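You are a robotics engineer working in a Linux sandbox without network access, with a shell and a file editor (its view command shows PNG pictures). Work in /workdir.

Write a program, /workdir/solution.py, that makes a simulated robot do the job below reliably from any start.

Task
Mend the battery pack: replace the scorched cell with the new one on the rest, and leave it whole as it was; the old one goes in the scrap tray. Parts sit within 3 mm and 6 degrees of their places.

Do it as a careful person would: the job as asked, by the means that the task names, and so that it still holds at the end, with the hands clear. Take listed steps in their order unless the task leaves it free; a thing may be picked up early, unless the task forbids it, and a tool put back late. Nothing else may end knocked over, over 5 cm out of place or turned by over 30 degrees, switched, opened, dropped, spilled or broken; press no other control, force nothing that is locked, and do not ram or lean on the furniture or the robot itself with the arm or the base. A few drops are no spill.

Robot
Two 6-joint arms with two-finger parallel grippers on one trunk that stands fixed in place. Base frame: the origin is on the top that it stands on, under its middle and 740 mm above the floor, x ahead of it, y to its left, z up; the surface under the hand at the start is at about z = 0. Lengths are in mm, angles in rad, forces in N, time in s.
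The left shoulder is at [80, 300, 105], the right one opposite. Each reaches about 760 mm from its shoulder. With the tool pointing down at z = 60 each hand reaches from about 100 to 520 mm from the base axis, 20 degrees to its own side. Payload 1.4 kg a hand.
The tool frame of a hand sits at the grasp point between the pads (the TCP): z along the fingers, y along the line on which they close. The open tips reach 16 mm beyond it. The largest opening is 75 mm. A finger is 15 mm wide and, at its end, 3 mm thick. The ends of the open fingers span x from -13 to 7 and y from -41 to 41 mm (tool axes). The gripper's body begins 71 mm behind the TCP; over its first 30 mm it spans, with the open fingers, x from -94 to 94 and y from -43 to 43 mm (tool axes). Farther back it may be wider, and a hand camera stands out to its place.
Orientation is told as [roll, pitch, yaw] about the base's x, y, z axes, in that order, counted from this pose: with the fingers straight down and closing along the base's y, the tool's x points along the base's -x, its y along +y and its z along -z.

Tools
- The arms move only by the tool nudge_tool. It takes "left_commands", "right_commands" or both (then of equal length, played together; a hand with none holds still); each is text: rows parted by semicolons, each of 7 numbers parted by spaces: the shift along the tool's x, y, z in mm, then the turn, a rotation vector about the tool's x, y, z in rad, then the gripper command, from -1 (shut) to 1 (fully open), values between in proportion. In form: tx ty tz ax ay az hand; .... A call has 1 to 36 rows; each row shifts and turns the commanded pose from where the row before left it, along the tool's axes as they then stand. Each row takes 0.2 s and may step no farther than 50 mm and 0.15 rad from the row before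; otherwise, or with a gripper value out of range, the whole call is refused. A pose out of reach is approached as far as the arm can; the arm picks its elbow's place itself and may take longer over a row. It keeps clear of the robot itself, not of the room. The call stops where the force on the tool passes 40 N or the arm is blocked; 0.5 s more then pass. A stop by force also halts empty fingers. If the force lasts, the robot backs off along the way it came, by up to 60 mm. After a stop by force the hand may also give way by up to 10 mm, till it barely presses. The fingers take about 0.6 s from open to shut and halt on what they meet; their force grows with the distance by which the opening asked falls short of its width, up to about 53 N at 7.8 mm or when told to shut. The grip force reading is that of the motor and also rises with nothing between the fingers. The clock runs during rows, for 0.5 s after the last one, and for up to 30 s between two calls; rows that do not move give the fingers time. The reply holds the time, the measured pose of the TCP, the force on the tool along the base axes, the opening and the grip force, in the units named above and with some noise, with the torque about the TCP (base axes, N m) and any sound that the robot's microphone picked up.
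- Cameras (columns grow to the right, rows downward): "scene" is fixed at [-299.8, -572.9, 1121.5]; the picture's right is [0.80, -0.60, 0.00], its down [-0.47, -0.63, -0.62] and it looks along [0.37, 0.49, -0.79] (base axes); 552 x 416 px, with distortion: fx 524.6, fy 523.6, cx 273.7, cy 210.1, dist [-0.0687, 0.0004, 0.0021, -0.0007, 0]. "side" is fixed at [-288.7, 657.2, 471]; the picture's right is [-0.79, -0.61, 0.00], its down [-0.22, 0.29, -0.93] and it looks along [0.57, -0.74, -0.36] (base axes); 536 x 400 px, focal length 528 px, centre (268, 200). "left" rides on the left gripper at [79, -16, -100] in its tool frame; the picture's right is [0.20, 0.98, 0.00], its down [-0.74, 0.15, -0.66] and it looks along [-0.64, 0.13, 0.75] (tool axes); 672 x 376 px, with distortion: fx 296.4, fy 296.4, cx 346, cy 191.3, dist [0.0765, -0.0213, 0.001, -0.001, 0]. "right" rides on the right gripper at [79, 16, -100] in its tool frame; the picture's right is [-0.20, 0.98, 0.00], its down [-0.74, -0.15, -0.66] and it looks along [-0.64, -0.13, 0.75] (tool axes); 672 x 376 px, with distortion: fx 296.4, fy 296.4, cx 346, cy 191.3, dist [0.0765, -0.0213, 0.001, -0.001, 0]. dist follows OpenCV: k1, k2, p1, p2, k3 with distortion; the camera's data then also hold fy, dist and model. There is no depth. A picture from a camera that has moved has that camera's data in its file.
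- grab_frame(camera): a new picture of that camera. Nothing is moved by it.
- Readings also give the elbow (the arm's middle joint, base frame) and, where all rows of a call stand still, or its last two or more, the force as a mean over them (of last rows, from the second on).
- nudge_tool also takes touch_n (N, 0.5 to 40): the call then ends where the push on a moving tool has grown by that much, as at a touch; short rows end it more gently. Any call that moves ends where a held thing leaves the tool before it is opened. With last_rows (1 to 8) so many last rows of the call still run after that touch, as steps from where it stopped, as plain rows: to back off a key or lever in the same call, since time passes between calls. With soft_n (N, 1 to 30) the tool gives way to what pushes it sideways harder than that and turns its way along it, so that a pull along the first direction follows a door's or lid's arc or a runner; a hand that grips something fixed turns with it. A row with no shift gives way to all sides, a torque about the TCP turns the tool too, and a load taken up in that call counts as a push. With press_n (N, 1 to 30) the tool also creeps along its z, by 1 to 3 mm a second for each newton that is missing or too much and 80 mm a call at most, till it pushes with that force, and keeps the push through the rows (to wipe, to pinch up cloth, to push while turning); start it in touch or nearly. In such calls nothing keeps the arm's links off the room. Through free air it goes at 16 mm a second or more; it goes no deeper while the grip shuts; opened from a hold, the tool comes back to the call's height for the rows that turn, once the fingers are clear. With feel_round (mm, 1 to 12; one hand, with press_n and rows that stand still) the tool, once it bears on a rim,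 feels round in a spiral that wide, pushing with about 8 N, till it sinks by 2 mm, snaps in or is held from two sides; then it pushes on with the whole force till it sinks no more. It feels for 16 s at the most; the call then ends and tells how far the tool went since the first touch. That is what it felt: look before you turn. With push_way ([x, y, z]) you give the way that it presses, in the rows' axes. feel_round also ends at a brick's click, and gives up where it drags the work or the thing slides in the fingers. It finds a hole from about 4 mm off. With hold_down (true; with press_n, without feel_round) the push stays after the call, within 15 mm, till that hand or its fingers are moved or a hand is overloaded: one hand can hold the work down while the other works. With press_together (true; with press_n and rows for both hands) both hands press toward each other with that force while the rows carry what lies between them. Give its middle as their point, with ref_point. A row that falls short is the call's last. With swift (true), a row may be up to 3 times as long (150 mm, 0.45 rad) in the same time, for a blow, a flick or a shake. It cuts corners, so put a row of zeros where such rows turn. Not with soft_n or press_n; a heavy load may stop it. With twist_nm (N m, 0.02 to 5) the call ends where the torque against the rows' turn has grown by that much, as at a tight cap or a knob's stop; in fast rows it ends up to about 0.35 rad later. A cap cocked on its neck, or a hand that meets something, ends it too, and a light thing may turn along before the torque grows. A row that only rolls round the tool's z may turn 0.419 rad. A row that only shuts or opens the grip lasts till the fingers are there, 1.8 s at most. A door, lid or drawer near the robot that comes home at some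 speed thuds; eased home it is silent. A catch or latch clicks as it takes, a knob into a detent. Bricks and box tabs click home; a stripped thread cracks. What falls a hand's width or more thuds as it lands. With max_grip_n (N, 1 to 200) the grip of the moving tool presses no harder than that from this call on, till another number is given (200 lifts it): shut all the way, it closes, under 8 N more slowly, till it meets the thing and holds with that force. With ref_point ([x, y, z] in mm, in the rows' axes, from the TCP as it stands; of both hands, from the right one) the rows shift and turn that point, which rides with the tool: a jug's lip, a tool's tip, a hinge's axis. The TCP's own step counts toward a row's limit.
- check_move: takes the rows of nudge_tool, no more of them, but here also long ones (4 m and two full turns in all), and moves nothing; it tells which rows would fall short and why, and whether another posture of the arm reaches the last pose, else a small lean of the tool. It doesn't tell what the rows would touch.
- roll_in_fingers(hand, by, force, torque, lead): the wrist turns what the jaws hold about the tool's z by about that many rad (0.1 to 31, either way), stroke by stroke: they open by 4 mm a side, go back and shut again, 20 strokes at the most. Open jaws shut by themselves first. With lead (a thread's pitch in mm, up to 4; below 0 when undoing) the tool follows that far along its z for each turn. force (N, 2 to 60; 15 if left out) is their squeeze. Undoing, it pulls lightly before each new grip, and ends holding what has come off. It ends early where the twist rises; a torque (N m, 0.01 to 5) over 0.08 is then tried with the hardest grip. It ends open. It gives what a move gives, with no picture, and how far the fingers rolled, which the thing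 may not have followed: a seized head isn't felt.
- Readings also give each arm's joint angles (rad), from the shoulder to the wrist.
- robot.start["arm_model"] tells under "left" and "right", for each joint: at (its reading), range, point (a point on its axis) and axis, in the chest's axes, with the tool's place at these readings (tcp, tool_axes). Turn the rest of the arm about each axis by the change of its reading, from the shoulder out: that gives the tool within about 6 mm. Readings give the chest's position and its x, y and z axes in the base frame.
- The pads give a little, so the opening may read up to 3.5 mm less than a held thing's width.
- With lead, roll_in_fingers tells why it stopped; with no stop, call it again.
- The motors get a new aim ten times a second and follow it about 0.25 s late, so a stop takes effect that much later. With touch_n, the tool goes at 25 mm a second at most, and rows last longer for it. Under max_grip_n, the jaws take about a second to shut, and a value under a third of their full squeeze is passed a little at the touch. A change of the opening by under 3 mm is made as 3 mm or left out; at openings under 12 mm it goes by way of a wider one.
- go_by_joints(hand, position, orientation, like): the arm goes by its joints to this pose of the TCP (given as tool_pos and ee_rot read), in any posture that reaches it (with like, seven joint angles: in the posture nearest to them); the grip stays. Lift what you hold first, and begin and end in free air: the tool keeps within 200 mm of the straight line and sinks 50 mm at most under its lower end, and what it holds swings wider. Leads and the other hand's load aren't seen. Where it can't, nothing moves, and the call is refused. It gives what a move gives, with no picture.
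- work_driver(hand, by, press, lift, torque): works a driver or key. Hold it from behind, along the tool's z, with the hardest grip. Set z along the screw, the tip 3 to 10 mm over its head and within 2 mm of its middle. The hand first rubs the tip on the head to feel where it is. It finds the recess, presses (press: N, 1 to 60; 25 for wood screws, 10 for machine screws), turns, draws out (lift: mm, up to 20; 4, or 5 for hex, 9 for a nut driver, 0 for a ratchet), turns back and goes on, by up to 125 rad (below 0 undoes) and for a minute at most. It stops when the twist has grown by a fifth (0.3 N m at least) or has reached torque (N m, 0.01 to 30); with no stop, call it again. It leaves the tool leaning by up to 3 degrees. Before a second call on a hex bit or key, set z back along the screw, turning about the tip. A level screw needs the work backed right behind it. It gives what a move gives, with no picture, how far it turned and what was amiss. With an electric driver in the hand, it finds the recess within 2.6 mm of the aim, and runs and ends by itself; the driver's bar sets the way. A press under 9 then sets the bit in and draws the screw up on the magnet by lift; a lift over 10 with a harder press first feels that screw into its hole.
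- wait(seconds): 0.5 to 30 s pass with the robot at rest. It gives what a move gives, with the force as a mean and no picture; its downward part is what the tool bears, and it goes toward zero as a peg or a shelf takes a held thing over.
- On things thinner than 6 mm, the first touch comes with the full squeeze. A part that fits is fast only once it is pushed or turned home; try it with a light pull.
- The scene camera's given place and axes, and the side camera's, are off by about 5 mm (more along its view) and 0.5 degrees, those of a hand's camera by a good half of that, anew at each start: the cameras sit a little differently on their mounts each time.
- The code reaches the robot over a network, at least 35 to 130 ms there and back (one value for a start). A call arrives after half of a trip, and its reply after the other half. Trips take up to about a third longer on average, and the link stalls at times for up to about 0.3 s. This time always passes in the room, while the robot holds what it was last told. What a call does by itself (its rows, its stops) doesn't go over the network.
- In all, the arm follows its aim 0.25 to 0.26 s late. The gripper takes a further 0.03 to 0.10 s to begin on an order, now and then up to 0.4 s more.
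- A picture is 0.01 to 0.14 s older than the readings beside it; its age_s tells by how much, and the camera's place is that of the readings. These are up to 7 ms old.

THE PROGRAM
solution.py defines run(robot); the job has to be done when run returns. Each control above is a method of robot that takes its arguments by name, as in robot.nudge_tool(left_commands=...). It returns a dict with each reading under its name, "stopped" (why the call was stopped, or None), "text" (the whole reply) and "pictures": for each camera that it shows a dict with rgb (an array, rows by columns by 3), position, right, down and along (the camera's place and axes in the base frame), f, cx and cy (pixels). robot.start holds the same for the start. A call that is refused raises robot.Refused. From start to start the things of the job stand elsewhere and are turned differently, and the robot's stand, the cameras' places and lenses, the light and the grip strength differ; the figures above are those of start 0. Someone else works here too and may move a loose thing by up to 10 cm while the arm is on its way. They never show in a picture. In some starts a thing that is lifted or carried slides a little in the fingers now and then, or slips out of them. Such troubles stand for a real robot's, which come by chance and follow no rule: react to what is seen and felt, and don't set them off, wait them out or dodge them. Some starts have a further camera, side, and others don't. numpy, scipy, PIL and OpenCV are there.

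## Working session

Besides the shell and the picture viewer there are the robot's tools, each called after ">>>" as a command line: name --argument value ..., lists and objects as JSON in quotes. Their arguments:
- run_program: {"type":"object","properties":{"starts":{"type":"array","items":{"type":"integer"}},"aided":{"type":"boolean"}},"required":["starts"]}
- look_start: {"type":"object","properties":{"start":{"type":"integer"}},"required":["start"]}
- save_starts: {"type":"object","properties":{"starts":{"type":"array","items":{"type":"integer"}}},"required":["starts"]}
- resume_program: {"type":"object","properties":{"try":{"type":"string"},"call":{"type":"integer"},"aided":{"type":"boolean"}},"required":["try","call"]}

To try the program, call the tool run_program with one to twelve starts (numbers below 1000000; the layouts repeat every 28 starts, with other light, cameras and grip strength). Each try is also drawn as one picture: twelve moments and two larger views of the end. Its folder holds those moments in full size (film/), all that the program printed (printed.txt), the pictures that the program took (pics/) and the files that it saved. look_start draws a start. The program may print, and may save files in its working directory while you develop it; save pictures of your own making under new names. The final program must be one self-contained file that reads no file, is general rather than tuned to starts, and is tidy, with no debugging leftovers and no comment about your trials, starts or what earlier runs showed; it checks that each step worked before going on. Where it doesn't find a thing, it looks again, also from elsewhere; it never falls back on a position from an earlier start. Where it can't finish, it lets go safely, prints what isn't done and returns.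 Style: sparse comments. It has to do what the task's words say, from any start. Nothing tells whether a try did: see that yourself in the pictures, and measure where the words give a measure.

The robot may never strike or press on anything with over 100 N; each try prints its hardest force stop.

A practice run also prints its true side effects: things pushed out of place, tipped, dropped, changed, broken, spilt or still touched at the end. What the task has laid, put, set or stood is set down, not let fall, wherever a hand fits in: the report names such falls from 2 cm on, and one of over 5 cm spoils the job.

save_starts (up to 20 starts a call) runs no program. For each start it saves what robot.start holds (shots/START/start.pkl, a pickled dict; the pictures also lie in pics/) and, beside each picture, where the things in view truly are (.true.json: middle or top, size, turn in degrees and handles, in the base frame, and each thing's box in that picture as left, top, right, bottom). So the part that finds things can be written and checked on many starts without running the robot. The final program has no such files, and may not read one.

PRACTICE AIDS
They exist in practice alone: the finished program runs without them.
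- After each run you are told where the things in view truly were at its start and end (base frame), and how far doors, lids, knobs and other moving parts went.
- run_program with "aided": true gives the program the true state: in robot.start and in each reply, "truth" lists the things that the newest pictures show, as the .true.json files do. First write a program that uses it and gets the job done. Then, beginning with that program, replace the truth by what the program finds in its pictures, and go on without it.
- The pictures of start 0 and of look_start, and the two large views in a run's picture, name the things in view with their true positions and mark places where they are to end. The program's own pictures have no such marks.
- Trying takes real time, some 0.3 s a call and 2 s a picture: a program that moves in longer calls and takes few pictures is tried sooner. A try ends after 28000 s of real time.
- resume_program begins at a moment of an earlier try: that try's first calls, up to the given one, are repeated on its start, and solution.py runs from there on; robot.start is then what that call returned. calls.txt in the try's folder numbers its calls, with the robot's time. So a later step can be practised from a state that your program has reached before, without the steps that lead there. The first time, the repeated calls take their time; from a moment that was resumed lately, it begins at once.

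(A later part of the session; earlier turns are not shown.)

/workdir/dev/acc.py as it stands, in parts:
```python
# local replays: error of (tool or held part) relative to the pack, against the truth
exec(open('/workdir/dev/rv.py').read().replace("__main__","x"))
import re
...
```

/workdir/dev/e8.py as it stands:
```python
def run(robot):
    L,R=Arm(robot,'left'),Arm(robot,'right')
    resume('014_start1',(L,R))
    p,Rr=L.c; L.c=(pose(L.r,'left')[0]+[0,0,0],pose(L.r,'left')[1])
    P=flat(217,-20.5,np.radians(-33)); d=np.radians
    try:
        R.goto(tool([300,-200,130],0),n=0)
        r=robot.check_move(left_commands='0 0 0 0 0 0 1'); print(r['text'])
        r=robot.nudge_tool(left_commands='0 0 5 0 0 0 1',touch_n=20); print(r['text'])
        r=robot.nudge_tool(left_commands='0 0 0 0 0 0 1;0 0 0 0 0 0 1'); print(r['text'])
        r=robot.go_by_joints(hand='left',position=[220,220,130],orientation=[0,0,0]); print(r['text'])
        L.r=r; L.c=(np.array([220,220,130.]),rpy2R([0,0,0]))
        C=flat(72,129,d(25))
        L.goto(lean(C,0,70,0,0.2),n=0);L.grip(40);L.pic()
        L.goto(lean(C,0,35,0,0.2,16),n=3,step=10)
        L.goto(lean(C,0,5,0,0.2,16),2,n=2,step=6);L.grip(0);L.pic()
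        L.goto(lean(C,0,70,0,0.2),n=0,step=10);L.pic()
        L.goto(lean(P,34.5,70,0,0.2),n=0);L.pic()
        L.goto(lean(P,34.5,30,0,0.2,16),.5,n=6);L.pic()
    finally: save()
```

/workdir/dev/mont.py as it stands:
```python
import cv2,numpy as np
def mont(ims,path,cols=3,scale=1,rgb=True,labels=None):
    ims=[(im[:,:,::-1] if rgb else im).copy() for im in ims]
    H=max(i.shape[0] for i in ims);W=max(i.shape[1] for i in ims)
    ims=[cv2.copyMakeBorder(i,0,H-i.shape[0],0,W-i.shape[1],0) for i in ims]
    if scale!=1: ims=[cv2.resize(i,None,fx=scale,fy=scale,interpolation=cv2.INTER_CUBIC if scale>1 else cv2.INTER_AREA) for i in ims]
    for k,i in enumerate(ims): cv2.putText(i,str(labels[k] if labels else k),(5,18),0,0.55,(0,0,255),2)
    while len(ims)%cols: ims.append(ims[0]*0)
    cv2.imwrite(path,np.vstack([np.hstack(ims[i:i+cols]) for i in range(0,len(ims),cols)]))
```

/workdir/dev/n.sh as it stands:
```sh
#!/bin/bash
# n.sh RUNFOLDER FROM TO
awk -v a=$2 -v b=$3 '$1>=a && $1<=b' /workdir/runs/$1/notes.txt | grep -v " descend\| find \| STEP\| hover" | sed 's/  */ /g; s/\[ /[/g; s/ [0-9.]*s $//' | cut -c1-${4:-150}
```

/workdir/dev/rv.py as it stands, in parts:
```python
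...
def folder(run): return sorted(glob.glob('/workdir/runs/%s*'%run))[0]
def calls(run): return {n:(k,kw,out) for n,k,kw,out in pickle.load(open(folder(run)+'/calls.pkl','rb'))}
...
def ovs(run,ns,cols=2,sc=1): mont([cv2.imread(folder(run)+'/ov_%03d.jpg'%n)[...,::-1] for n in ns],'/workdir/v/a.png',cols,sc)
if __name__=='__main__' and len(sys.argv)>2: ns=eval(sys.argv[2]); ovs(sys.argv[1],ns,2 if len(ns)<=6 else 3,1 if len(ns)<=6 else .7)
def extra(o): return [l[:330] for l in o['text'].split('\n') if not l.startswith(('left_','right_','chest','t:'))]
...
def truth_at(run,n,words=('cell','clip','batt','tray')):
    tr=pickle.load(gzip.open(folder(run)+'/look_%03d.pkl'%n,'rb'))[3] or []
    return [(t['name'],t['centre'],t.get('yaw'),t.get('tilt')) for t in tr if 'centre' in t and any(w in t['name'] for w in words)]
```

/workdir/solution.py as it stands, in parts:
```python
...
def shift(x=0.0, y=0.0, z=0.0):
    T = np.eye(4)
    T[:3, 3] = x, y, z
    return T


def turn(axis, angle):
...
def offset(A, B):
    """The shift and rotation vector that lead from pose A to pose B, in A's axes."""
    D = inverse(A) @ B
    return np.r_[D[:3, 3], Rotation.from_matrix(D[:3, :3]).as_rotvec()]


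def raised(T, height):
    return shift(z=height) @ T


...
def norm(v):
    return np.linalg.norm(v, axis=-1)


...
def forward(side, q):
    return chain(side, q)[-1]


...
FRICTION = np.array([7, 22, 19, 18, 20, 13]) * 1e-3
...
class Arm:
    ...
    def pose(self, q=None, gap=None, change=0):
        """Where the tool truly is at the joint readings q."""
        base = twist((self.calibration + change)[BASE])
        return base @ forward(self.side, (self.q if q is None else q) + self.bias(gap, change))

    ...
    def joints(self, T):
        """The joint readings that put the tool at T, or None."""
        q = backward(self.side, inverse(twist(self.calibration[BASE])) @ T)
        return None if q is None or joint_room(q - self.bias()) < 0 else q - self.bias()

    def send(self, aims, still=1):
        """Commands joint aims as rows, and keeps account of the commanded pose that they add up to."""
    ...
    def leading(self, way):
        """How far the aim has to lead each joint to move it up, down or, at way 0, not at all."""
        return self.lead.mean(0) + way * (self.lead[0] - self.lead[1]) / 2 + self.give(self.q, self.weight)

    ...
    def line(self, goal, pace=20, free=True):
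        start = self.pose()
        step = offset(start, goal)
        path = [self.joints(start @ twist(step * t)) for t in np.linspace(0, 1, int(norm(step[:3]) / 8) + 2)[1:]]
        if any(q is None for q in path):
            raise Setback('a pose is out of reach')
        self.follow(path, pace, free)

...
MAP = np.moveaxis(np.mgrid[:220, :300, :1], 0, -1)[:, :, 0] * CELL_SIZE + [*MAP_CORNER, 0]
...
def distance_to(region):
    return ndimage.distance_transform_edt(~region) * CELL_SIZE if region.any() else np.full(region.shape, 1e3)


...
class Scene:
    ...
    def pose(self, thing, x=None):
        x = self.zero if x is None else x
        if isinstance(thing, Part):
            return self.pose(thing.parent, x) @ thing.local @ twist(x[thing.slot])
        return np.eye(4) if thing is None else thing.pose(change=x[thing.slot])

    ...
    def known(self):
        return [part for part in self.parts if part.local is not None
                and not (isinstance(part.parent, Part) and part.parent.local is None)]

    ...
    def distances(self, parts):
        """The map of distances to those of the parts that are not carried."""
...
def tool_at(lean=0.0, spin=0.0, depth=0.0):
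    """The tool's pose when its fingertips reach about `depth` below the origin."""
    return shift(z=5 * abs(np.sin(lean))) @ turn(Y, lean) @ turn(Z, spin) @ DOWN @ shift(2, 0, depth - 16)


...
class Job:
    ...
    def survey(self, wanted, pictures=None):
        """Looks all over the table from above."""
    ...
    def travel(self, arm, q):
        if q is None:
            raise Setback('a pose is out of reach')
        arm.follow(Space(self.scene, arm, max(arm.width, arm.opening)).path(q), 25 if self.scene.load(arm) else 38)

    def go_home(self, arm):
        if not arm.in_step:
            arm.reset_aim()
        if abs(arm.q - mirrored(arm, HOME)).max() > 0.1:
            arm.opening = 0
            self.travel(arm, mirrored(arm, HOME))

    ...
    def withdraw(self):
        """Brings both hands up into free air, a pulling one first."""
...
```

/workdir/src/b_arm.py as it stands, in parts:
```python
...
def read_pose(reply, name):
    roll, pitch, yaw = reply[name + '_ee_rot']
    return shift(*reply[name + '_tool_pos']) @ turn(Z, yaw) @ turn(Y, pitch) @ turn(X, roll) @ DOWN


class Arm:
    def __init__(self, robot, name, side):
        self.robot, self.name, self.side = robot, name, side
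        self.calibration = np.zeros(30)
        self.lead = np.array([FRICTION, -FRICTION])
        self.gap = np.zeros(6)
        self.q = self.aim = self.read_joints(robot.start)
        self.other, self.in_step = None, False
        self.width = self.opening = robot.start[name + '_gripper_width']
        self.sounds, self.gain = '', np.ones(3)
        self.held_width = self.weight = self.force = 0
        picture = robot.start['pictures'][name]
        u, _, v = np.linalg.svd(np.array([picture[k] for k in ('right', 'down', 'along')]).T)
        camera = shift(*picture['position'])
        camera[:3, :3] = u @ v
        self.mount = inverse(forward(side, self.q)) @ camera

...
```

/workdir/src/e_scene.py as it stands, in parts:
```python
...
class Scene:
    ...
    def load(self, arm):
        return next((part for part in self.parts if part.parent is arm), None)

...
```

View /workdir/v/a.png

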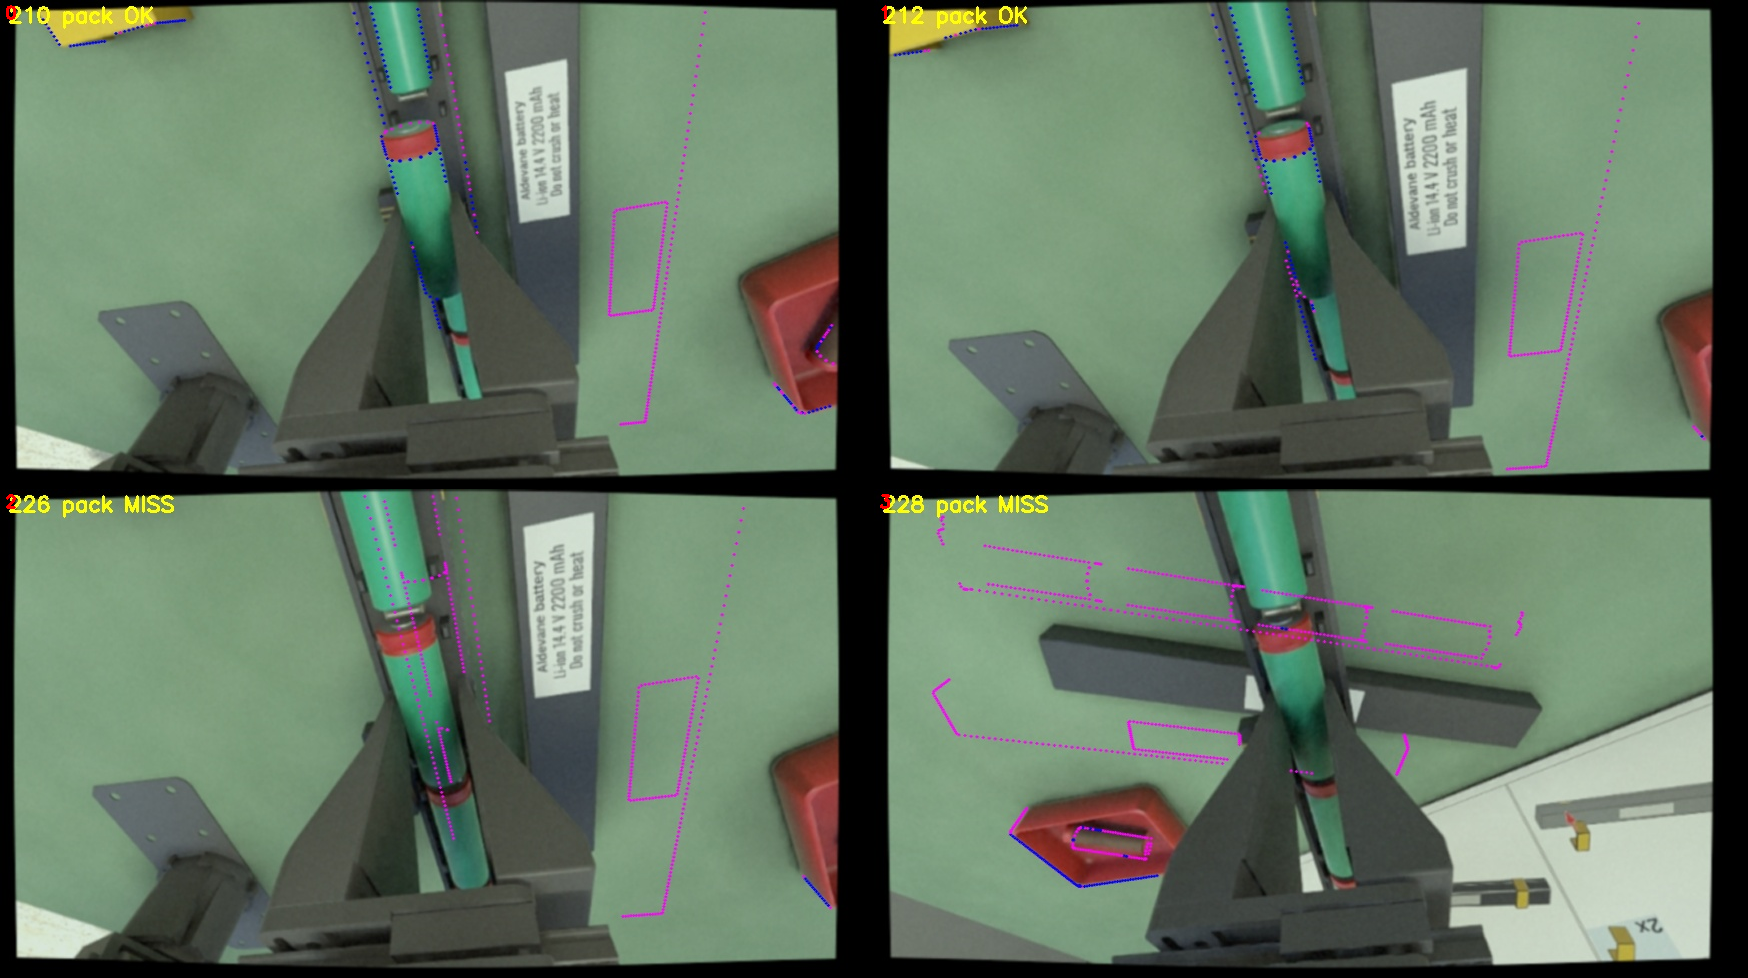

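```bash
cd /workdir && dev/n.sh 032_start4 159 194 170; python3 dev/rv.py 032_start4 "[162,164,171,173]"; cat > /tmp/q.py <<'E'
exec(open('/workdir/dev/rv.py').read().replace("__main__","x"))
print(truth_at('032_start4',164,('cell','rest','holder')))
C=calls('032_start4')
for n in range(164,170):
    k,kw,o=C[n]; a='left' if 'left_commands' in kw else 'right'; print(n,k,a,o.get('t'),o.get(a+'_tool_pos'),o.get(a+'_force'),o.get(a+'_gripper_width'))
E
python3 /tmp/q.py
```

```text
159 345.2 look r scorched cell OK [2.5 -0.6 3.8] [-0.1 -3. -0.3] scra 1.00; scor 0.91 0.2s sco(-9,0,4|-0)
159 345.2 pick new cell pack .
159 345.2 close_on right new cell T(2,4,11|-0,t17) 39.8
161 350.1 look r new cell OK [-2.2 3.2 -1.2] [0.3 0.1 -0.5] new 0.89 0.2s new(-11,7,1|1)
163 352.6 look r new cell OK [-0.4 0.7 -0.2] [0. 0. -0.1] new 0.93 0.2s new(-11,6,1|1)
164 353.8 settle True [-0.8 -0.4 1.5] [-0.2 0.2 0.4]
168 358.7 settle False [-0.9 -0.8 4.3] [0.1 0.2 0.1]
168 358.7 SETBACK the fingers did not get round the new cell
168 358.7 recover
168 358.7 withdraw
169 360.6 pick new cell pack .
169 360.6 close_on right new cell T(2,4,11|-0,t17) 39.8
171 362.2 look r new cell OK [-0.7 -0.8 0.4] [-0.2 0.1 -0.1] new 0.94 0.2s new(-10,6,1|0)
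173 364.7 look r new cell OK [0.4 0.6 -0.5] [0.1 -0. 0. ] new 0.93 0.2s new(-11,6,1|0)
174 365.9 settle True [-0.9 -0.4 -1.3] [0.4 0.3 -0.2]
178 370.5 settle False [-2.6 -1.5 4.5] [0.5 0.2 -0.1]
178 370.5 SETBACK the fingers did not get round the new cell
178 370.5 recover
178 370.5 withdraw
179 372.7 pick new cell pack .
179 372.7 close_on right new cell T(5,4,12|-5,t23) 39.8
181 374.7 look r new cell OK [-1.5 -0. 1.4] [-0.1 0.2 -0.2] new 0.91 0.2s new(-11,6,1|0)
183 377.1 look r new cell MISS [0.6 -0.4 -0.1] [-0.1 -0.1 0.1] 0.3s new(-11,6,1|0)
185 379.4 look r new cell OK [-1. 0.1 0.4] [-0. 0.2 -0.1] new 0.90 0.2s new(-11,6,1|0)
187 381.4 look r new cell OK [0.2 0.8 -0.9] [0.2 0. -0. ] new 0.72 0.2s new(-10,6,1|0)
189 383.6 settle True [-0.4 -0.1 0.1] [0.3 -0.6 -0.1]
193 388.7 settle False [-3.5 -1.3 3.8] [0.6 0. -0.3]
193 388.7 SETBACK the fingers did not get round the new cell
193 388.7 recover
193 388.7 withdraw
194 391.0 pick new cell pack .
194 391.0 close_on right new cell T(4,4,12|-2,t19) 39.8[ WARN:0@0.219] global loadsave.cpp:275 findDecoder imread_('/workdir/runs/032_start4/ov_162.jpg'): can't open/read file: check file path/integrity
Traceback (most recent call last):
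  File "/workdir/dev/rv.py", line 20, in <module>
    if __name__=='__main__' and len(sys.argv)>2: ns=eval(sys.argv[2]); ovs(sys.argv[1],ns,2 if len(ns)<=6 else 3,1 if len(ns)<=6 else .7)
                                                                       ~~~^^^^^^^^^^^^^^^^^^^^^^^^^^^^^^^^^^^^^^^^^^^^^^^^^^^^^^^^^^^^^^^
  File "/workdir/dev/rv.py", line 19, in ovs
    def ovs(run,ns,cols=2,sc=1): mont([cv2.imread(folder(run)+'/ov_%03d.jpg'%n)[...,::-1] for n in ns],'/workdir/v/a.png',cols,sc)
                                       ~~~~~~~~~~~~~~~~~~~~~~~~~~~~~~~~~~~~~~~~^^^^^^^^^^
TypeError: 'NoneType' object is not subscriptable
Traceback (most recent call last):
  File "/tmp/q.py", line 2, in <module>
    print(truth_at('032_start4',164,('cell','rest','holder')))
          ~~~~~~~~^^^^^^^^^^^^^^^^^^^^^^^^^^^^^^^^^^^^^^^^^^^
  File "<string>", line 28, in truth_at
FileNotFoundError: [Errno 2] No such file or directory: '/workdir/runs/032_start4/look_164.pkl'
```

View /workdir/v/a.png

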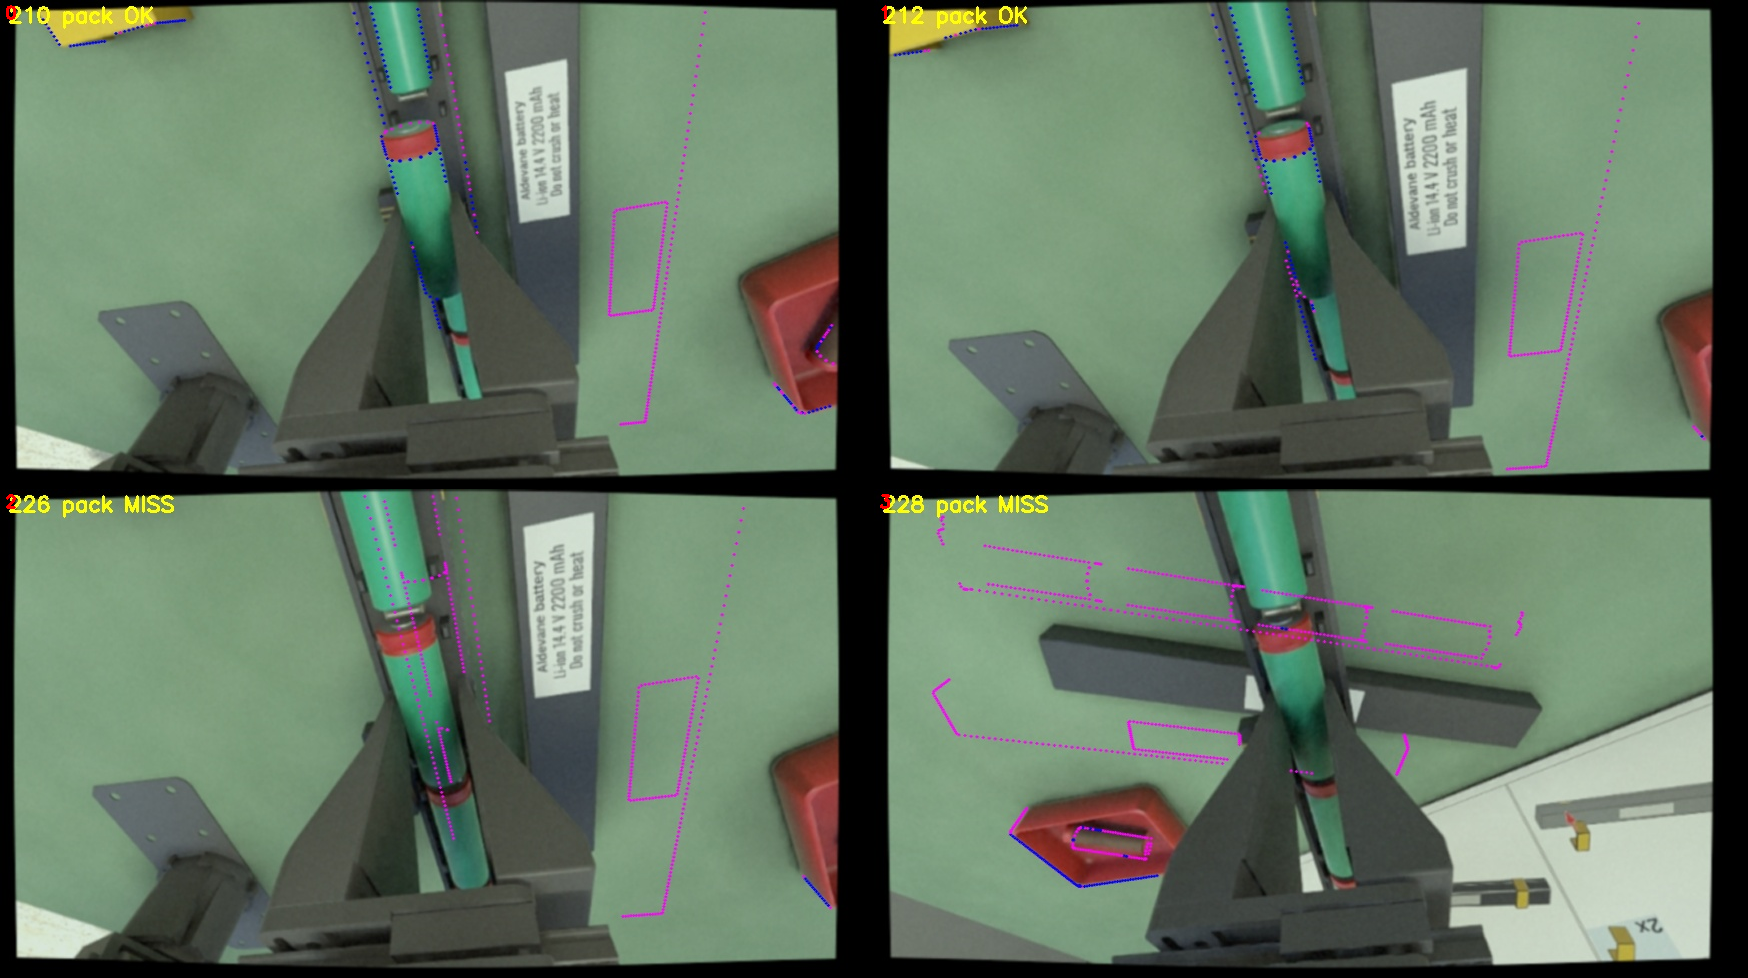

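```bash
cd /workdir && python3 dev/rv.py 032_start4 "[161,163]"; cat > /tmp/q.py <<'E'
exec(open('/workdir/dev/rv.py').read().replace("__main__","x"))
tr=pickle.load(gzip.open(folder('032_start4')+'/look_163.pkl','rb'))[3]
for t in tr: print({k:v for k,v in t.items() if k not in('box','boxes')})
C=calls('032_start4')
for n in range(164,170):
    k,kw,o=C[n]; a='left' if 'left_commands' in kw else 'right'; print(n,k,a,o.get('t'),o.get(a+'_tool_pos'),o.get(a+'_force'),o.get(a+'_gripper_width'))
E
python3 /tmp/q.py
```

```text
{'name': 'battery shell', 'centre': [190.0, 27.0, 8.0], 'size': [296.0, 47.0, 16.0], 'yaw': -90.0, 'tilt': 0, 'foot_top_z': [0.0, 16.0]}
{'name': 'cell', 'centre': [183.0, 130.0, 12.0], 'size': [65.0, 18.0, 18.0], 'yaw': -90.0, 'tilt': 0, 'foot_top_z': [3.0, 21.0]}
{'name': 'cell', 'centre': [184.0, 61.0, 12.0], 'size': [65.0, 18.0, 18.0], 'yaw': -90.0, 'tilt': 0, 'foot_top_z': [3.0, 21.0]}
{'name': 'cell', 'centre': [433.0, 94.0, 9.0], 'size': [65.0, 18.0, 18.0], 'yaw': 151.0, 'tilt': 0, 'foot_top_z': [0.0, 18.0]}
{'name': 'cell', 'centre': [184.0, -77.0, 12.0], 'size': [65.0, 18.0, 18.0], 'yaw': -90.0, 'tilt': 0, 'foot_top_z': [3.0, 21.0]}
{'name': 'battery lid', 'centre': [282.0, 26.0, 9.0], 'size': [296.0, 34.0, 19.0], 'yaw': -90.0, 'tilt': 0, 'foot_top_z': [0.0, 19.0]}
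{'name': 'lid clip', 'centre': [165.0, 384.0, 13.0], 'size': [18.0, 41.0, 26.0], 'yaw': -68.0, 'tilt': 0, 'foot_top_z': [0.0, 26.0]}
{'name': 'lid clip', 'centre': [238.0, -212.0, 13.0], 'size': [18.0, 41.0, 26.0], 'yaw': -90.0, 'tilt': 0, 'foot_top_z': [0.0, 26.0]}
{'name': 'scorched cell', 'centre': [334.0, -389.0, 13.0], 'size': [65.0, 18.0, 18.0], 'yaw': 121.0, 'tilt': 0, 'foot_top_z': [4.0, 22.0]}
{'name': 'scrap tray', 'top': [333.0, -389.0, 4.0], 'size': [110.0, 80.0], 'yaw': 152.0}
{'name': 'rest', 'centre': [370.0, 60.0, 7.0], 'size': [80.0, 50.0, 14.0], 'yaw': -90.0, 'tilt': 0, 'foot_top_z': [0.0, 14.0]}
{'name': 'orange keycap', 'centre': [331.0, 322.0, 12.0], 'size': [18.0, 18.0, 12.0], 'yaw': -90.0, 'tilt': 0, 'foot_top_z': [6.0, 18.0]}
{'name': 'red keycap', 'centre': [273.0, 322.0, 12.0], 'size': [18.0, 18.0, 12.0], 'yaw': -90.0, 'tilt': 0, 'foot_top_z': [6.0, 18.0]}
{'name': 'switch plate', 'centre': [450.0, 380.0, 16.0], 'size': [194.0, 34.0, 4.0], 'yaw': -90.0, 'tilt': 0, 'foot_top_z': [14.0, 18.0]}
{'name': 'thumb nut', 'centre': [390.0, 380.0, 12.0], 'size': [18.0, 18.0, 12.0], 'yaw': 0.0, 'tilt': 0, 'foot_top_z': [6.0, 18.0]}
{'name': 'keycap board', 'centre': [365.0, 380.0, 7.0], 'size': [200.0, 250.0, 14.0], 'yaw': -90.0, 'tilt': 0, 'foot_top_z': [0.0, 14.0]}
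164 nudge_tool right 353.8 [424.9, 95.5, 46.0] [1.0, 0.3, 0.5] 39.6
165 nudge_tool right 355.8 [427.7, 101.6, 27.6] [-7.1, -7.4, 0.7] 39.6
166 nudge_tool right 356.8 [427.7, 101.7, 27.7] [-7.3, -7.1, 1.5] 39.6
167 nudge_tool right 357.7 [427.8, 101.7, 27.6] [-5.5, -6.2, 3.0] 40.0
168 nudge_tool right 358.7 [427.7, 101.8, 27.4] [-7.3, -7.3, 1.9] 40.0
169 nudge_tool right 360.6 [420.9, 90.2, 61.6] [-0.4, -0.7, -2.1] 39.6
```

View /workdir/v/a.png

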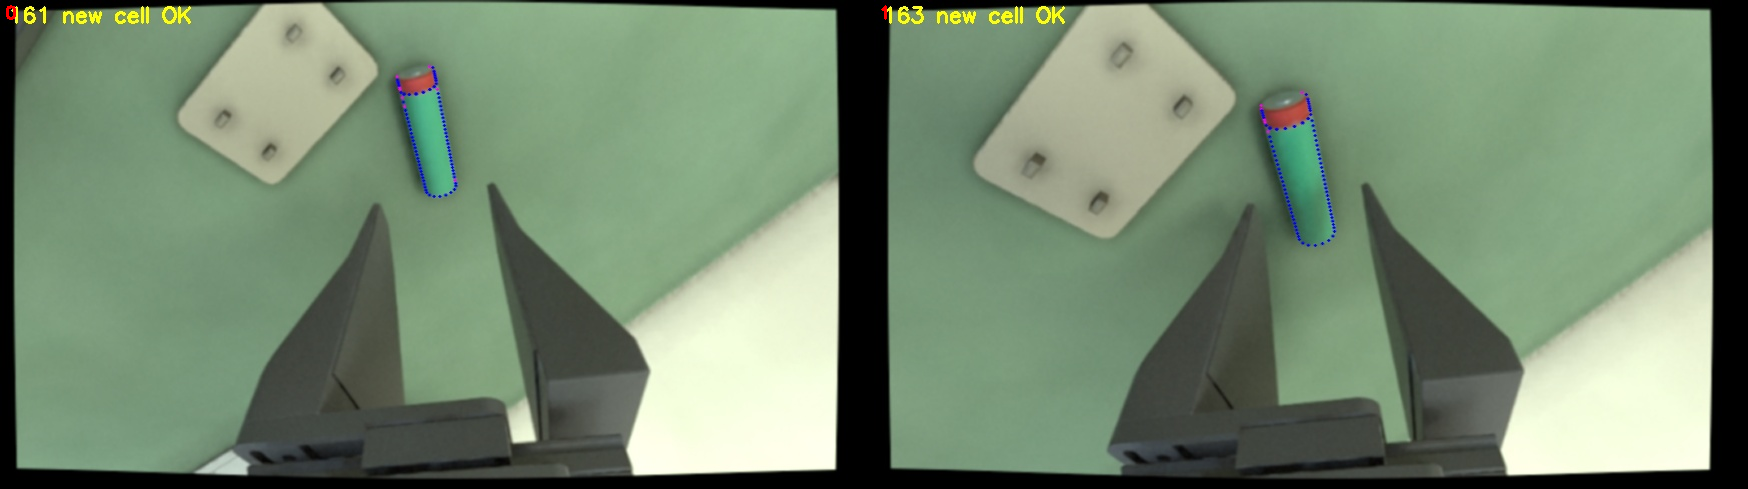

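```bash
cd /workdir && dev/n.sh 032_start5 22 125 150 | grep -v "recover\|withdraw"
```

```text
 24 68.7 look l pack OK [-1.4 1.3 1.2] [0. -0. 0.] lid+clip 0.89; new 0.93 0.1s lid(-16,3,0|0)
 24 68.7 pick pack . .
 24 68.7 close_on left pack T(-4,0,30|180,t8) 56
 26 75.7 look l pack OK [1.6 -0.4 0.8] [-0.4 -0. 0.1] lid+clip 0.85 0.1s lid(-16,4,0|0)
 28 77.9 look l pack OK [-0.3 -0.6 -1.2] [0.1 0. -0.1] lid+clip 0.87 0.1s lid(-16,3,0|0)
 29 79.0 settle True [0.8 -0.4 1.2] [-0.3 -0.1 0.1]
 30 80.8 settle True [0.2 -0.7 0.4] [-0.3 -0.3 -0. ]
 31 82.3 grip l 0 33.3
 32 84.3 lay_down left . T(330,210,0|-90,t0)
 34 89.3 look l pack OK [0.4 0.4 -0.2] [-0.2 0.1 0. ] pack+lid+clip 0.81; scra 1.00 0.1s lid(-16,2,1|1)
 35 91.3 settle True [0.3 -0.4 1.5] [0.1 -0.3 -0.5]
 36 93.2 release left . T(330,211,0|-90,t0) .
 37 94.6 grip l 47 47.4
 39 96.6 look l pack OK [-1.3 -0.2 1.2] [-0. 0.2 0.1] lid+clip 0.82; scra 1.00 0.2s lid(-17,1,0|1)
 39 96.6 pull_out clip
 40 103.0 hold_down right lid T(32,-0,14|-0,t24) 56
 40 103.0 close_on right lid T(32,-0,14|-0,t24) 56
 42 108.1 look r pack OK [-1.2 2.8 4.7] [-0. 0.4 -0. ] lid+clip 0.88; new 0.57 0.1s lid(-16,2,0|1)
 44 110.5 look r pack OK [1.9 -0.3 1.6] [-0.2 -0. -0. ] lid+clip+clip 0.86 0.1s lid(-16,2,1|1)
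 49 115.5 settle False [2.3 3.7 8.5] [1. -1. -0.4]
 52 119.4 settle True [-0.4 0.3 -0.6] [-0.1 -1. 0. ]
 53 121.0 grip r 0 33.3
 54 122.8 push r -32 [328.5 178.1 23.1] F [-1. -0. 18.] other z 417.9 [0. -1. 3.]
 54 122.8 close_on left clip T(-5,0,9|180,t24) 62.9
 56 127.3 look l pack OK [-1.7 -1. -2.7] [-0.1 0.3 -0.1] lid+clip+clip 0.86; scra 1.00 0.2s lid(-16,2,1|0)
 58 129.8 look l pack OK [0.6 0.2 -0.1] [-0. -0.2 -0. ] lid+clip+clip 0.78; scra 1.00 0.1s lid(-16,2,0|0)
 59 130.9 settle True [-0.9 0.1 -0.3] [0.1 -0.2 -0.1]
 61 133.7 settle True [0.6 -0.4 -0.4] [-0.2 0. 0.1]
 62 135.2 grip l 0 40.0
 63 136.4 push l 8 [329.9 320.7 24.8] F [-1. -0. -7.] other z 23.1 [1. 0. 19.]
 64 137.6 push l 12 [330.4 320.6 25.2] F [0. -0. -10.] other z 23.1 [0. -0. 19.]
 65 138.7 push l 16 [330.8 320.6 25.7] F [0. -1. -14.] other z 23.2 [-0. -0. 19.]
 66 139.9 push l 19 [331.4 320.3 26. ] F [0. 0. -15.] other z 23.3 [-0. 0. 18.]
 67 141.1 push l 23 [332.2 320.3 27.2] F [1. 1. -17.] other z 23.5 [-1. -1. 19.]
 68 142.2 push l 27 [332.9 320.5 29.3] F [-0. -0. -18.] other z 24.2 [-0. -2. 19.]
 69 143.4 push l 31 [334.6 320.8 33. ] F [-2. 0. -18.] other z 25.6 [-0. -2. 19.]
 70 144.6 push l 35 [335.7 320.8 37.2] F [-2. -0. -19.] other z 27.8 [-1. -2. 19.]
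 70 144.6 SETBACK the clip sits too tight
 72 147.7 grip l 54 54.1
 75 152.6 grip r 47 47.4
 76 154.7 pull_out clip
 77 160.8 hold_down right lid T(32,-0,14|-0,t24) 56
 77 160.8 close_on right lid T(32,-0,14|-0,t24) 56
 79 162.2 look r pack OK [-1.8 5.1 1.5] [0.3 0.2 -0.5] lid+clip 0.93; new 0.61 0.2s lid(-15,5,0|1)
 81 164.5 look r pack OK [1.7 -1.3 -0.5] [-0.1 -0.2 -0. ] lid+clip+clip 0.88 0.2s lid(-15,3,1|1)
 81 164.5 SETBACK the lid has moved
 82 166.5 pull_out clip
 82 166.5 hold_down right lid T(32,-0,14|-0,t24) 56
 82 166.5 close_on right lid T(32,-0,14|-0,t24) 56
 84 168.2 look r pack OK [-1.1 0.6 1.2] [0.1 0.2 0. ] lid+clip 0.92; new 0.69 0.2s lid(-15,3,1|0)
 86 170.7 look r pack OK [2. -1. -1.6] [-0.2 -0.2 -0. ] lid+clip+clip 0.88 0.1s lid(-16,2,1|0)
 91 175.8 settle False [2.1 3. 4.2] [0.2 -1.1 -0.1]
 94 179.8 settle True [-0.5 -0.5 -0.6] [-0.7 0.3 0.1]
 95 181.6 grip r 0 33.3
 96 183.4 push r -32 [329. 173.9 20.7] F [2. 2. 20.] other z 419.8 [-0. 1. 2.]
 96 183.4 close_on left clip T(-4,0,9|180,t16) 62.9
 98 187.4 look l pack OK [-0.4 -0.6 0.1] [0.1 0. 0. ] lid+clip+clip 0.83; scra 1.00 0.2s lid(-15,2,1|0)
100 189.9 look l pack OK [1.1 -0.1 0.1] [0. -0.1 -0.1] lid+clip+clip 0.86 0.1s lid(-15,2,1|0)
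102 192.1 settle True [-0.3 0.5 -0.1] [-0.1 -0.2 0.2]
104 194.8 settle True [0.8 0. 0.9] [-0.4 0.2 -0.1]
105 196.4 grip l 0 40.0
106 197.6 push l 8 [333.5 318.9 26.7] F [-1. 0. -6.] other z 22.7 [-3. -4. 18.]
107 198.7 push l 12 [333.8 319. 27. ] F [-2. 0. -11.] other z 22.7 [-2. -6. 18.]
108 199.9 push l 16 [334.5 318.9 27.4] F [-1. 0. -13.] other z 22.9 [-3. -5. 18.]
109 201.1 push l 19 [334.8 319. 28. ] F [-2. -1. -15.] other z 22.9 [-3. -4. 17.]
110 202.2 push l 23 [336.3 319.1 29.2] F [-2. -1. -17.] other z 23.5 [-2. -5. 18.]
111 203.4 push l 27 [337.8 319.3 31.3] F [-1. -1. -18.] other z 24.2 [-2. -3. 19.]
112 204.8 push l 31 [339.1 319.6 33.7] F [-0. -1. -18.] other z 25.3 [-1. -2. 19.]
113 205.9 push l 35 [340.3 319.9 38.2] F [-0. -1. -20.] other z 25.9 [-2. -2. 20.]
113 205.9 SETBACK the clip sits too tight
115 209.0 grip l 54 54.1
118 213.9 grip r 47 47.4
119 216.1 pull_out clip
120 222.4 hold_down right lid T(32,-0,14|-0,t24) 56
120 222.4 close_on right lid T(32,-0,14|-0,t24) 56
122 224.0 look r pack OK [-3.2 6. 2.3] [0.3 0.4 -0.8] lid+clip 0.88 0.2s lid(-15,4,1|1)
124 226.6 look r pack OK [1.1 -0.7 -0.9] [-0.1 -0.2 -0. ] lid+clip 0.88 0.1s lid(-15,4,1|1)
124 226.6 SETBACK the lid has moved
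124 226.6 pull_out clip
124 226.6 hold_down right lid T(32,-0,14|-0,t24) 56
124 226.6 close_on right lid T(32,-0,14|-0,t24) 56
```

```bash
cd /workdir && dev/n.sh 032_start6 176 205 170; python3 dev/rv.py 032_start6 "[193,205]"
```

```text
182 373.7 settle False [-0.2 0.5 -2.2] [0.1 0.5 -0.2]
183 375.6 press_in left new cell T(-34,0,12|180,t0) 30
185 378.7 push l -10 [254.5 -120.2 29.4] F [-0. 1. 7.] other z 449.4 [-0. -1. 1.]
186 379.9 push l -18 [253.9 -118.4 22.9] F [-0. -2. 15.] other z 449.4 [0. -1. 0.]
187 381.2 push l -24 [253.8 -118.2 22. ] F [0. 1. 20.] other z 449.4 [-0. -2. 1.]
188 382.4 push l -30 [252.9 -116.1 19.7] F [-1. 1. 26.] other z 449.3 [1. -1. 0.]
189 383.9 push l -3 [253.8 -119.2 23.6] F [-2. 3. 4.] other z 449.3 [0. -1. 1.]
189 383.9 release left pack T(-34,0,12|180,t0) .
191 387.0 grip l 31 30.8
192 389.0 check_new_cell left
193 389.0 look l pack OK [-0.7 -0.2 -0. ] [0. 0.2 0.1] pack+conn+cell+cell+new 0.67; scra 1.00; scor 0.94; lid 0.71; clip 1.00 0.3s cel(14,77,0|1)
193 389.0 misfit [-0.2 0.6 5.7 -0.6 0.6 -1.3]
193 389.0 SETBACK the new cell is not home
193 389.0 recover
193 389.0 withdraw
194 394.5 hold_down right new cell T(-13,-1,29|-111,t10) 0
196 399.4 look r pack OK [-1.6 2.2 -1.2] [0.4 0.2 0.2] pack+conn+cell+cell+cell+new 0.85; scra 0.90; scor 0.98; clip 0.98 0.2s cel(13,8,0|1)
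198 402.3 look r pack OK [0.6 -0.1 0.5] [0. -0.1 0. ] pack+conn+cell+cell+cell+new 0.84; scra 0.94; scor 0.82; clip 0.93 0.2s cel(13,8,0|1)
199 403.8 settle True [-0.4 -0.8 -0.3] [0.7 0.2 -0.7]
201 407.5 push r -32 [254.1 -112.9 33.7] F [-2. 1. 28.] other z 460.6 [0. 0. 3.]
201 407.5 withdraw
204 412.9 check_new_cell right
205 412.9 look r pack OK [-0. -0.8 -0.3] [-0.1 -0. -0.1] pack+conn+cell+cell+cell+new 0.80; scra 0.96; scor 0.76; lid 0.95; clip 0.98 0.2s cel(13,8,0|1)
205 412.9 misfit [-0.6 0.2 0.6 -0.6 0.2 -0.1]
205 412.9 pick lid pack .
```

View /workdir/v/a.png

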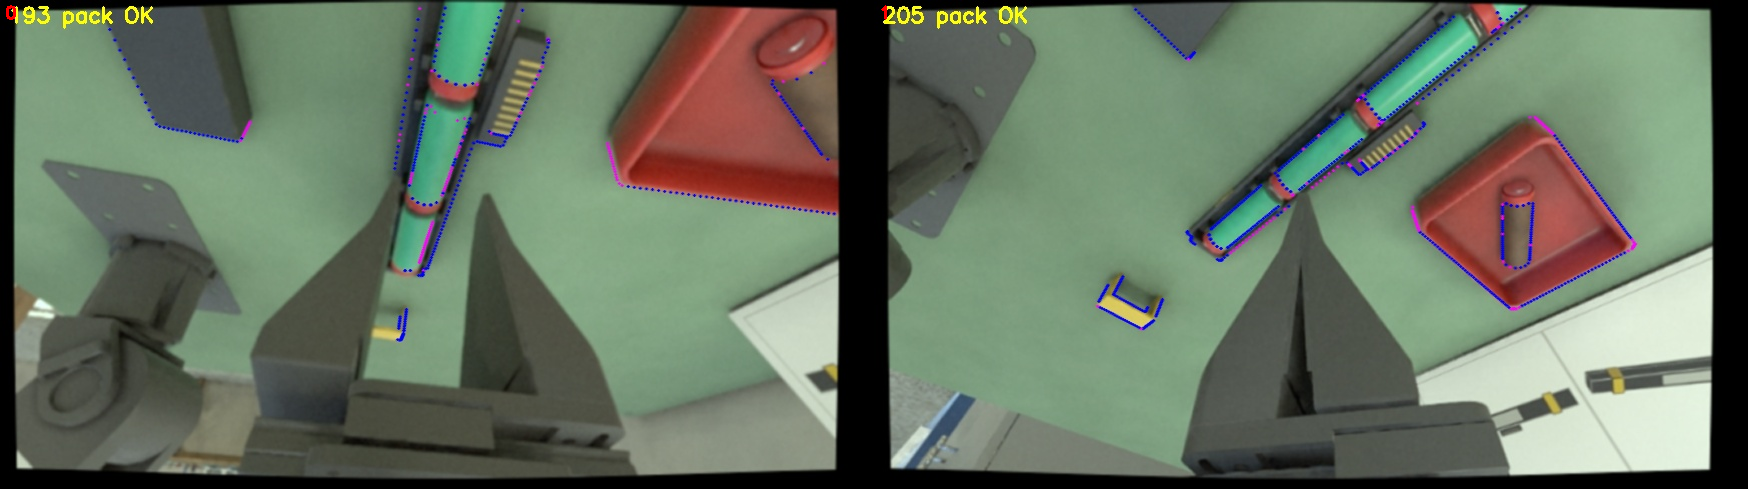

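```bash
cd /workdir && cp -r src dev/src_bak3 && cp solution.py dev/solution_032.py && cat build.sh && cat > dev/exp_lag.py <<'E'

def run(robot):
    np.set_printoptions(precision=2, suppress=True, linewidth=200)
    last = {}
    class R:
        start = robot.start; Refused = robot.Refused
        def __getattr__(s, k):
            def call(**kw):
                out = getattr(robot, k)(**kw)
                if k != 'grab_frame': last['o'] = out
                return out
            return call
    J = Job(R()); S = J.scene
    J.survey([S.shell, S.tray, S.new], robot.start['pictures'])
    room = np.minimum(distance_to(~S.bare), S.distances(S.known()))
    for arm, want, poses in ((J.arms[1], (330, 150), [(0.4, 0, 0), (0, 0.4, 0), (0, 0, 0)]), (J.arms[0], (280, 50), [(0.55, 0, 0), (-0.4, 0, 0), (0, 0.5, 0)])):
        d = norm(MAP[..., :2] - want) + 1e3 * (room < 45); p = MAP.reshape(-1, 3)[d.argmin()]
        az = np.arctan2(p[1] - 300 * arm.side, p[0] - 60)
        for lean, roll, _ in poses:
            T = shift(*p) @ turn(Z, az) @ turn(X, roll) @ tool_at(-lean)
            try:
                arm.opening = 0
                J.travel(arm, arm.joints(raised(T, 50))); arm.line(raised(T, -4), 6, free=False)
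                q = arm.q; print('---', arm.name, p, lean, roll, q)
                for F in range(12, 60, 4):
                    give = arm.give(q, -F); aim = q + arm.leading(0) + give + 0.5 * FRICTION * np.clip(give / 0.02, -1, 1)
                    try: arm.send(np.linspace(arm.aim, aim, 3)[1:])
                    except Setback as e:
                        lag = offset(forward(arm.side, q), forward(arm.side, aim)); o = last['o']
                        print(F, 'STOP lag %.0f %.2f' % (norm(lag[:3]), norm(lag[3:])), e, o['stopped'], o[arm.name + '_force'], [l[:200] for l in o['text'].split('\n') if 'reach' in l or 'stop' in l][:2]); break
                    lag = offset(forward(arm.side, arm.q), forward(arm.side, aim)); o = last['o']
                    print(F, 'lag %.0f %.2f' % (norm(lag[:3]), norm(lag[3:])), o[arm.name + '_force'], (arm.pose() - T)[:3, 3].round(0), np.degrees(offset(T, arm.pose())[3:]).round(0))
                arm.force = 1
            except Setback as e: print('fail', e)
            J.withdraw()
        J.go_home(arm)
E
cat src/[a-g]_*.py dev/exp_lag.py > solution.py
```

```text
#!/bin/bash
# usage: build.sh [final | resume FOLDER CALL]
cd /workdir; cat src/[a-g]_*.py > solution.py
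if [ "$1" != final ]; then cat dev/tail.py >> solution.py; fi
if [ "$1" = resume ]; then sed -i "s/^RESUME = None/RESUME = ('$2', $3)/" solution.py; fi
python3 -m py_compile solution.py && wc -l solution.py
```

>>> run_program --starts '[6]' --aided true

```text
start 6: the program ran to its end; ended at 142 s after 64 calls; force stops 1, the hardest at 45 N; side effects: none; picture: runs/033_start6/film.png
truly, at the start (base frame, mm): battery shell middle [250.0, -195.0, 8.0], turned -87.0 degrees; cell middle [236.0, 154.0, 9.0], turned -81.0 degrees; battery lid middle [243.0, -195.0, 15.0], turned -87.0 degrees; lid clip middle [237.0, -91.0, 15.0], turned -87.0 degrees; lid clip middle [249.0, -299.0, 15.0], turned -87.0 degrees; scrap tray top [369.0, -66.0, 4.0], turned 4.0 degrees; rest middle [320.0, 210.0, 7.0], turned -90.0 degrees; orange keycap middle [281.0, 472.0, 12.0], turned -90.0 degrees; scrap tray middle [369.0, -66.0, 14.0], turned 4.0 degrees; switch plate middle [400.0, 530.0, 16.0], turned -90.0 degrees; keycap board middle [315.0, 530.0, 7.0], turned -90.0 degrees; leaflet middle [591.0, -34.0, 133.0], turned -89.0 degrees
truly, at the end (base frame, mm): battery shell middle [250.0, -195.0, 8.0], turned -87.0 degrees; cell middle [236.0, 154.0, 9.0], turned -81.0 degrees; battery lid middle [243.0, -195.0, 15.0], turned -87.0 degrees; lid clip middle [237.0, -91.0, 15.0], turned -87.0 degrees; lid clip middle [249.0, -299.0, 15.0], turned -87.0 degrees
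--- right [330 135   0] 0.4 0 [ 1.02  0.75 -0.35  0.81  0.    0.  ]
12 lag 66 0.19 [-0.3, 0.6, 13.6] [ 2. -2.  0.] [-0.  0. -0.]
16 lag 83 0.24 [1.2, 1.2, 18.3] [ 1. -2. -0.] [-0.  0. -0.]
20 lag 100 0.29 [-0.3, -1.7, 22.1] [ 1. -3. -1.] [ 0.  1. -0.]
24 lag 113 0.34 [-1.6, -3.1, 23.6] [-0. -5. -4.] [ 0.  1. -0.]
28 lag 126 0.39 [0.0, 0.2, 27.7] [-1. -6. -9.] [ 0.  2. -0.]
32 STOP lag 156 0.48 the right hand was held up stopped in row 3 (right hand): the arm was blocked (hand on something outside); the commanded pose is now the measured one [0.0, 0.1, 5.0] ['stops so far: 1', 'stopped in row 3 (right hand): the arm was blocked (hand on something outside); the commanded pose is now the measured one']
fail a pose is out of reach
fail a pose is out of reach
--- left [280  50   0] 0.55 0 [-0.84 -0.    0.76  0.34 -0.   -0.01]
12 lag 57 0.20 [-2.0, 2.0, 16.1] [-2.  2.  9.] [0. 1. 1.]
16 lag 72 0.25 [-1.4, 0.7, 18.4] [-2.  4.  7.] [0. 1. 1.]
20 lag 83 0.29 [0.0, 1.6, 20.6] [-4.  6.  4.] [0. 2. 1.]
24 lag 97 0.34 [0.2, 1.0, 25.8] [-4.  7.  3.] [0. 2. 1.]
28 lag 112 0.40 [1.0, 0.4, 30.1] [-4.  8.  2.] [-0.  2.  1.]
32 lag 127 0.45 [0.9, 2.4, 32.3] [-4.  8.  2.] [-0.  2.  1.]
36 STOP lag 152 0.55 the left arm came too near the rest of the robot None [0.2, 1.0, 35.9] ["left hand out of reach, approached as far as the arm can: row 2 (row 2: the arm would meet the robot's body; short by 5.0 mm and 0.017 rad)", 'stops so far: 1']
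fail a pose is out of reach
--- left [280  50   0] 0 0.5 [-1.09  0.57  0.05  1.14  0.52 -0.27]
12 lag 40 0.10 [-1.1, -0.5, 15.2] [-2.  0. 13.] [-1. -0.  0.]
16 lag 51 0.13 [-1.1, 0.1, 19.1] [-2.  0. 13.] [-1. -0.  0.]
20 lag 62 0.16 [0.5, -2.3, 23.7] [-3. -0. 12.] [-1. -0.  0.]
24 lag 72 0.19 [-0.9, -1.2, 25.5] [-3. -0. 12.] [-1. -0.  0.]
28 lag 83 0.22 [-1.1, 1.2, 29.2] [-3. -0. 12.] [-1. -0.  0.]
32 lag 91 0.26 [-0.5, 0.8, 32.6] [-4.  0.  8.] [-1.  0.  1.]
36 lag 101 0.29 [-1.0, 0.9, 36.2] [-5.  1.  7.] [-1.  1.  1.]
40 lag 110 0.32 [-1.8, 1.9, 39.6] [-6.  1.  7.] [-1.  1.  1.]
44 STOP lag 127 0.37 the left hand was held up stopped in row 2 (left hand): the force on the tool passed its limit at 45 N (the readings are from after the stop); the commanded pose is now the measured one [-0.6, 1.6, 1.1] ['stops so far: 2, the hardest at 45 N', 'stopped in row 2 (left hand): the force on the tool passed its limit at 45 N (the readings are from after the stop); the commanded pose is now the measured one']
```

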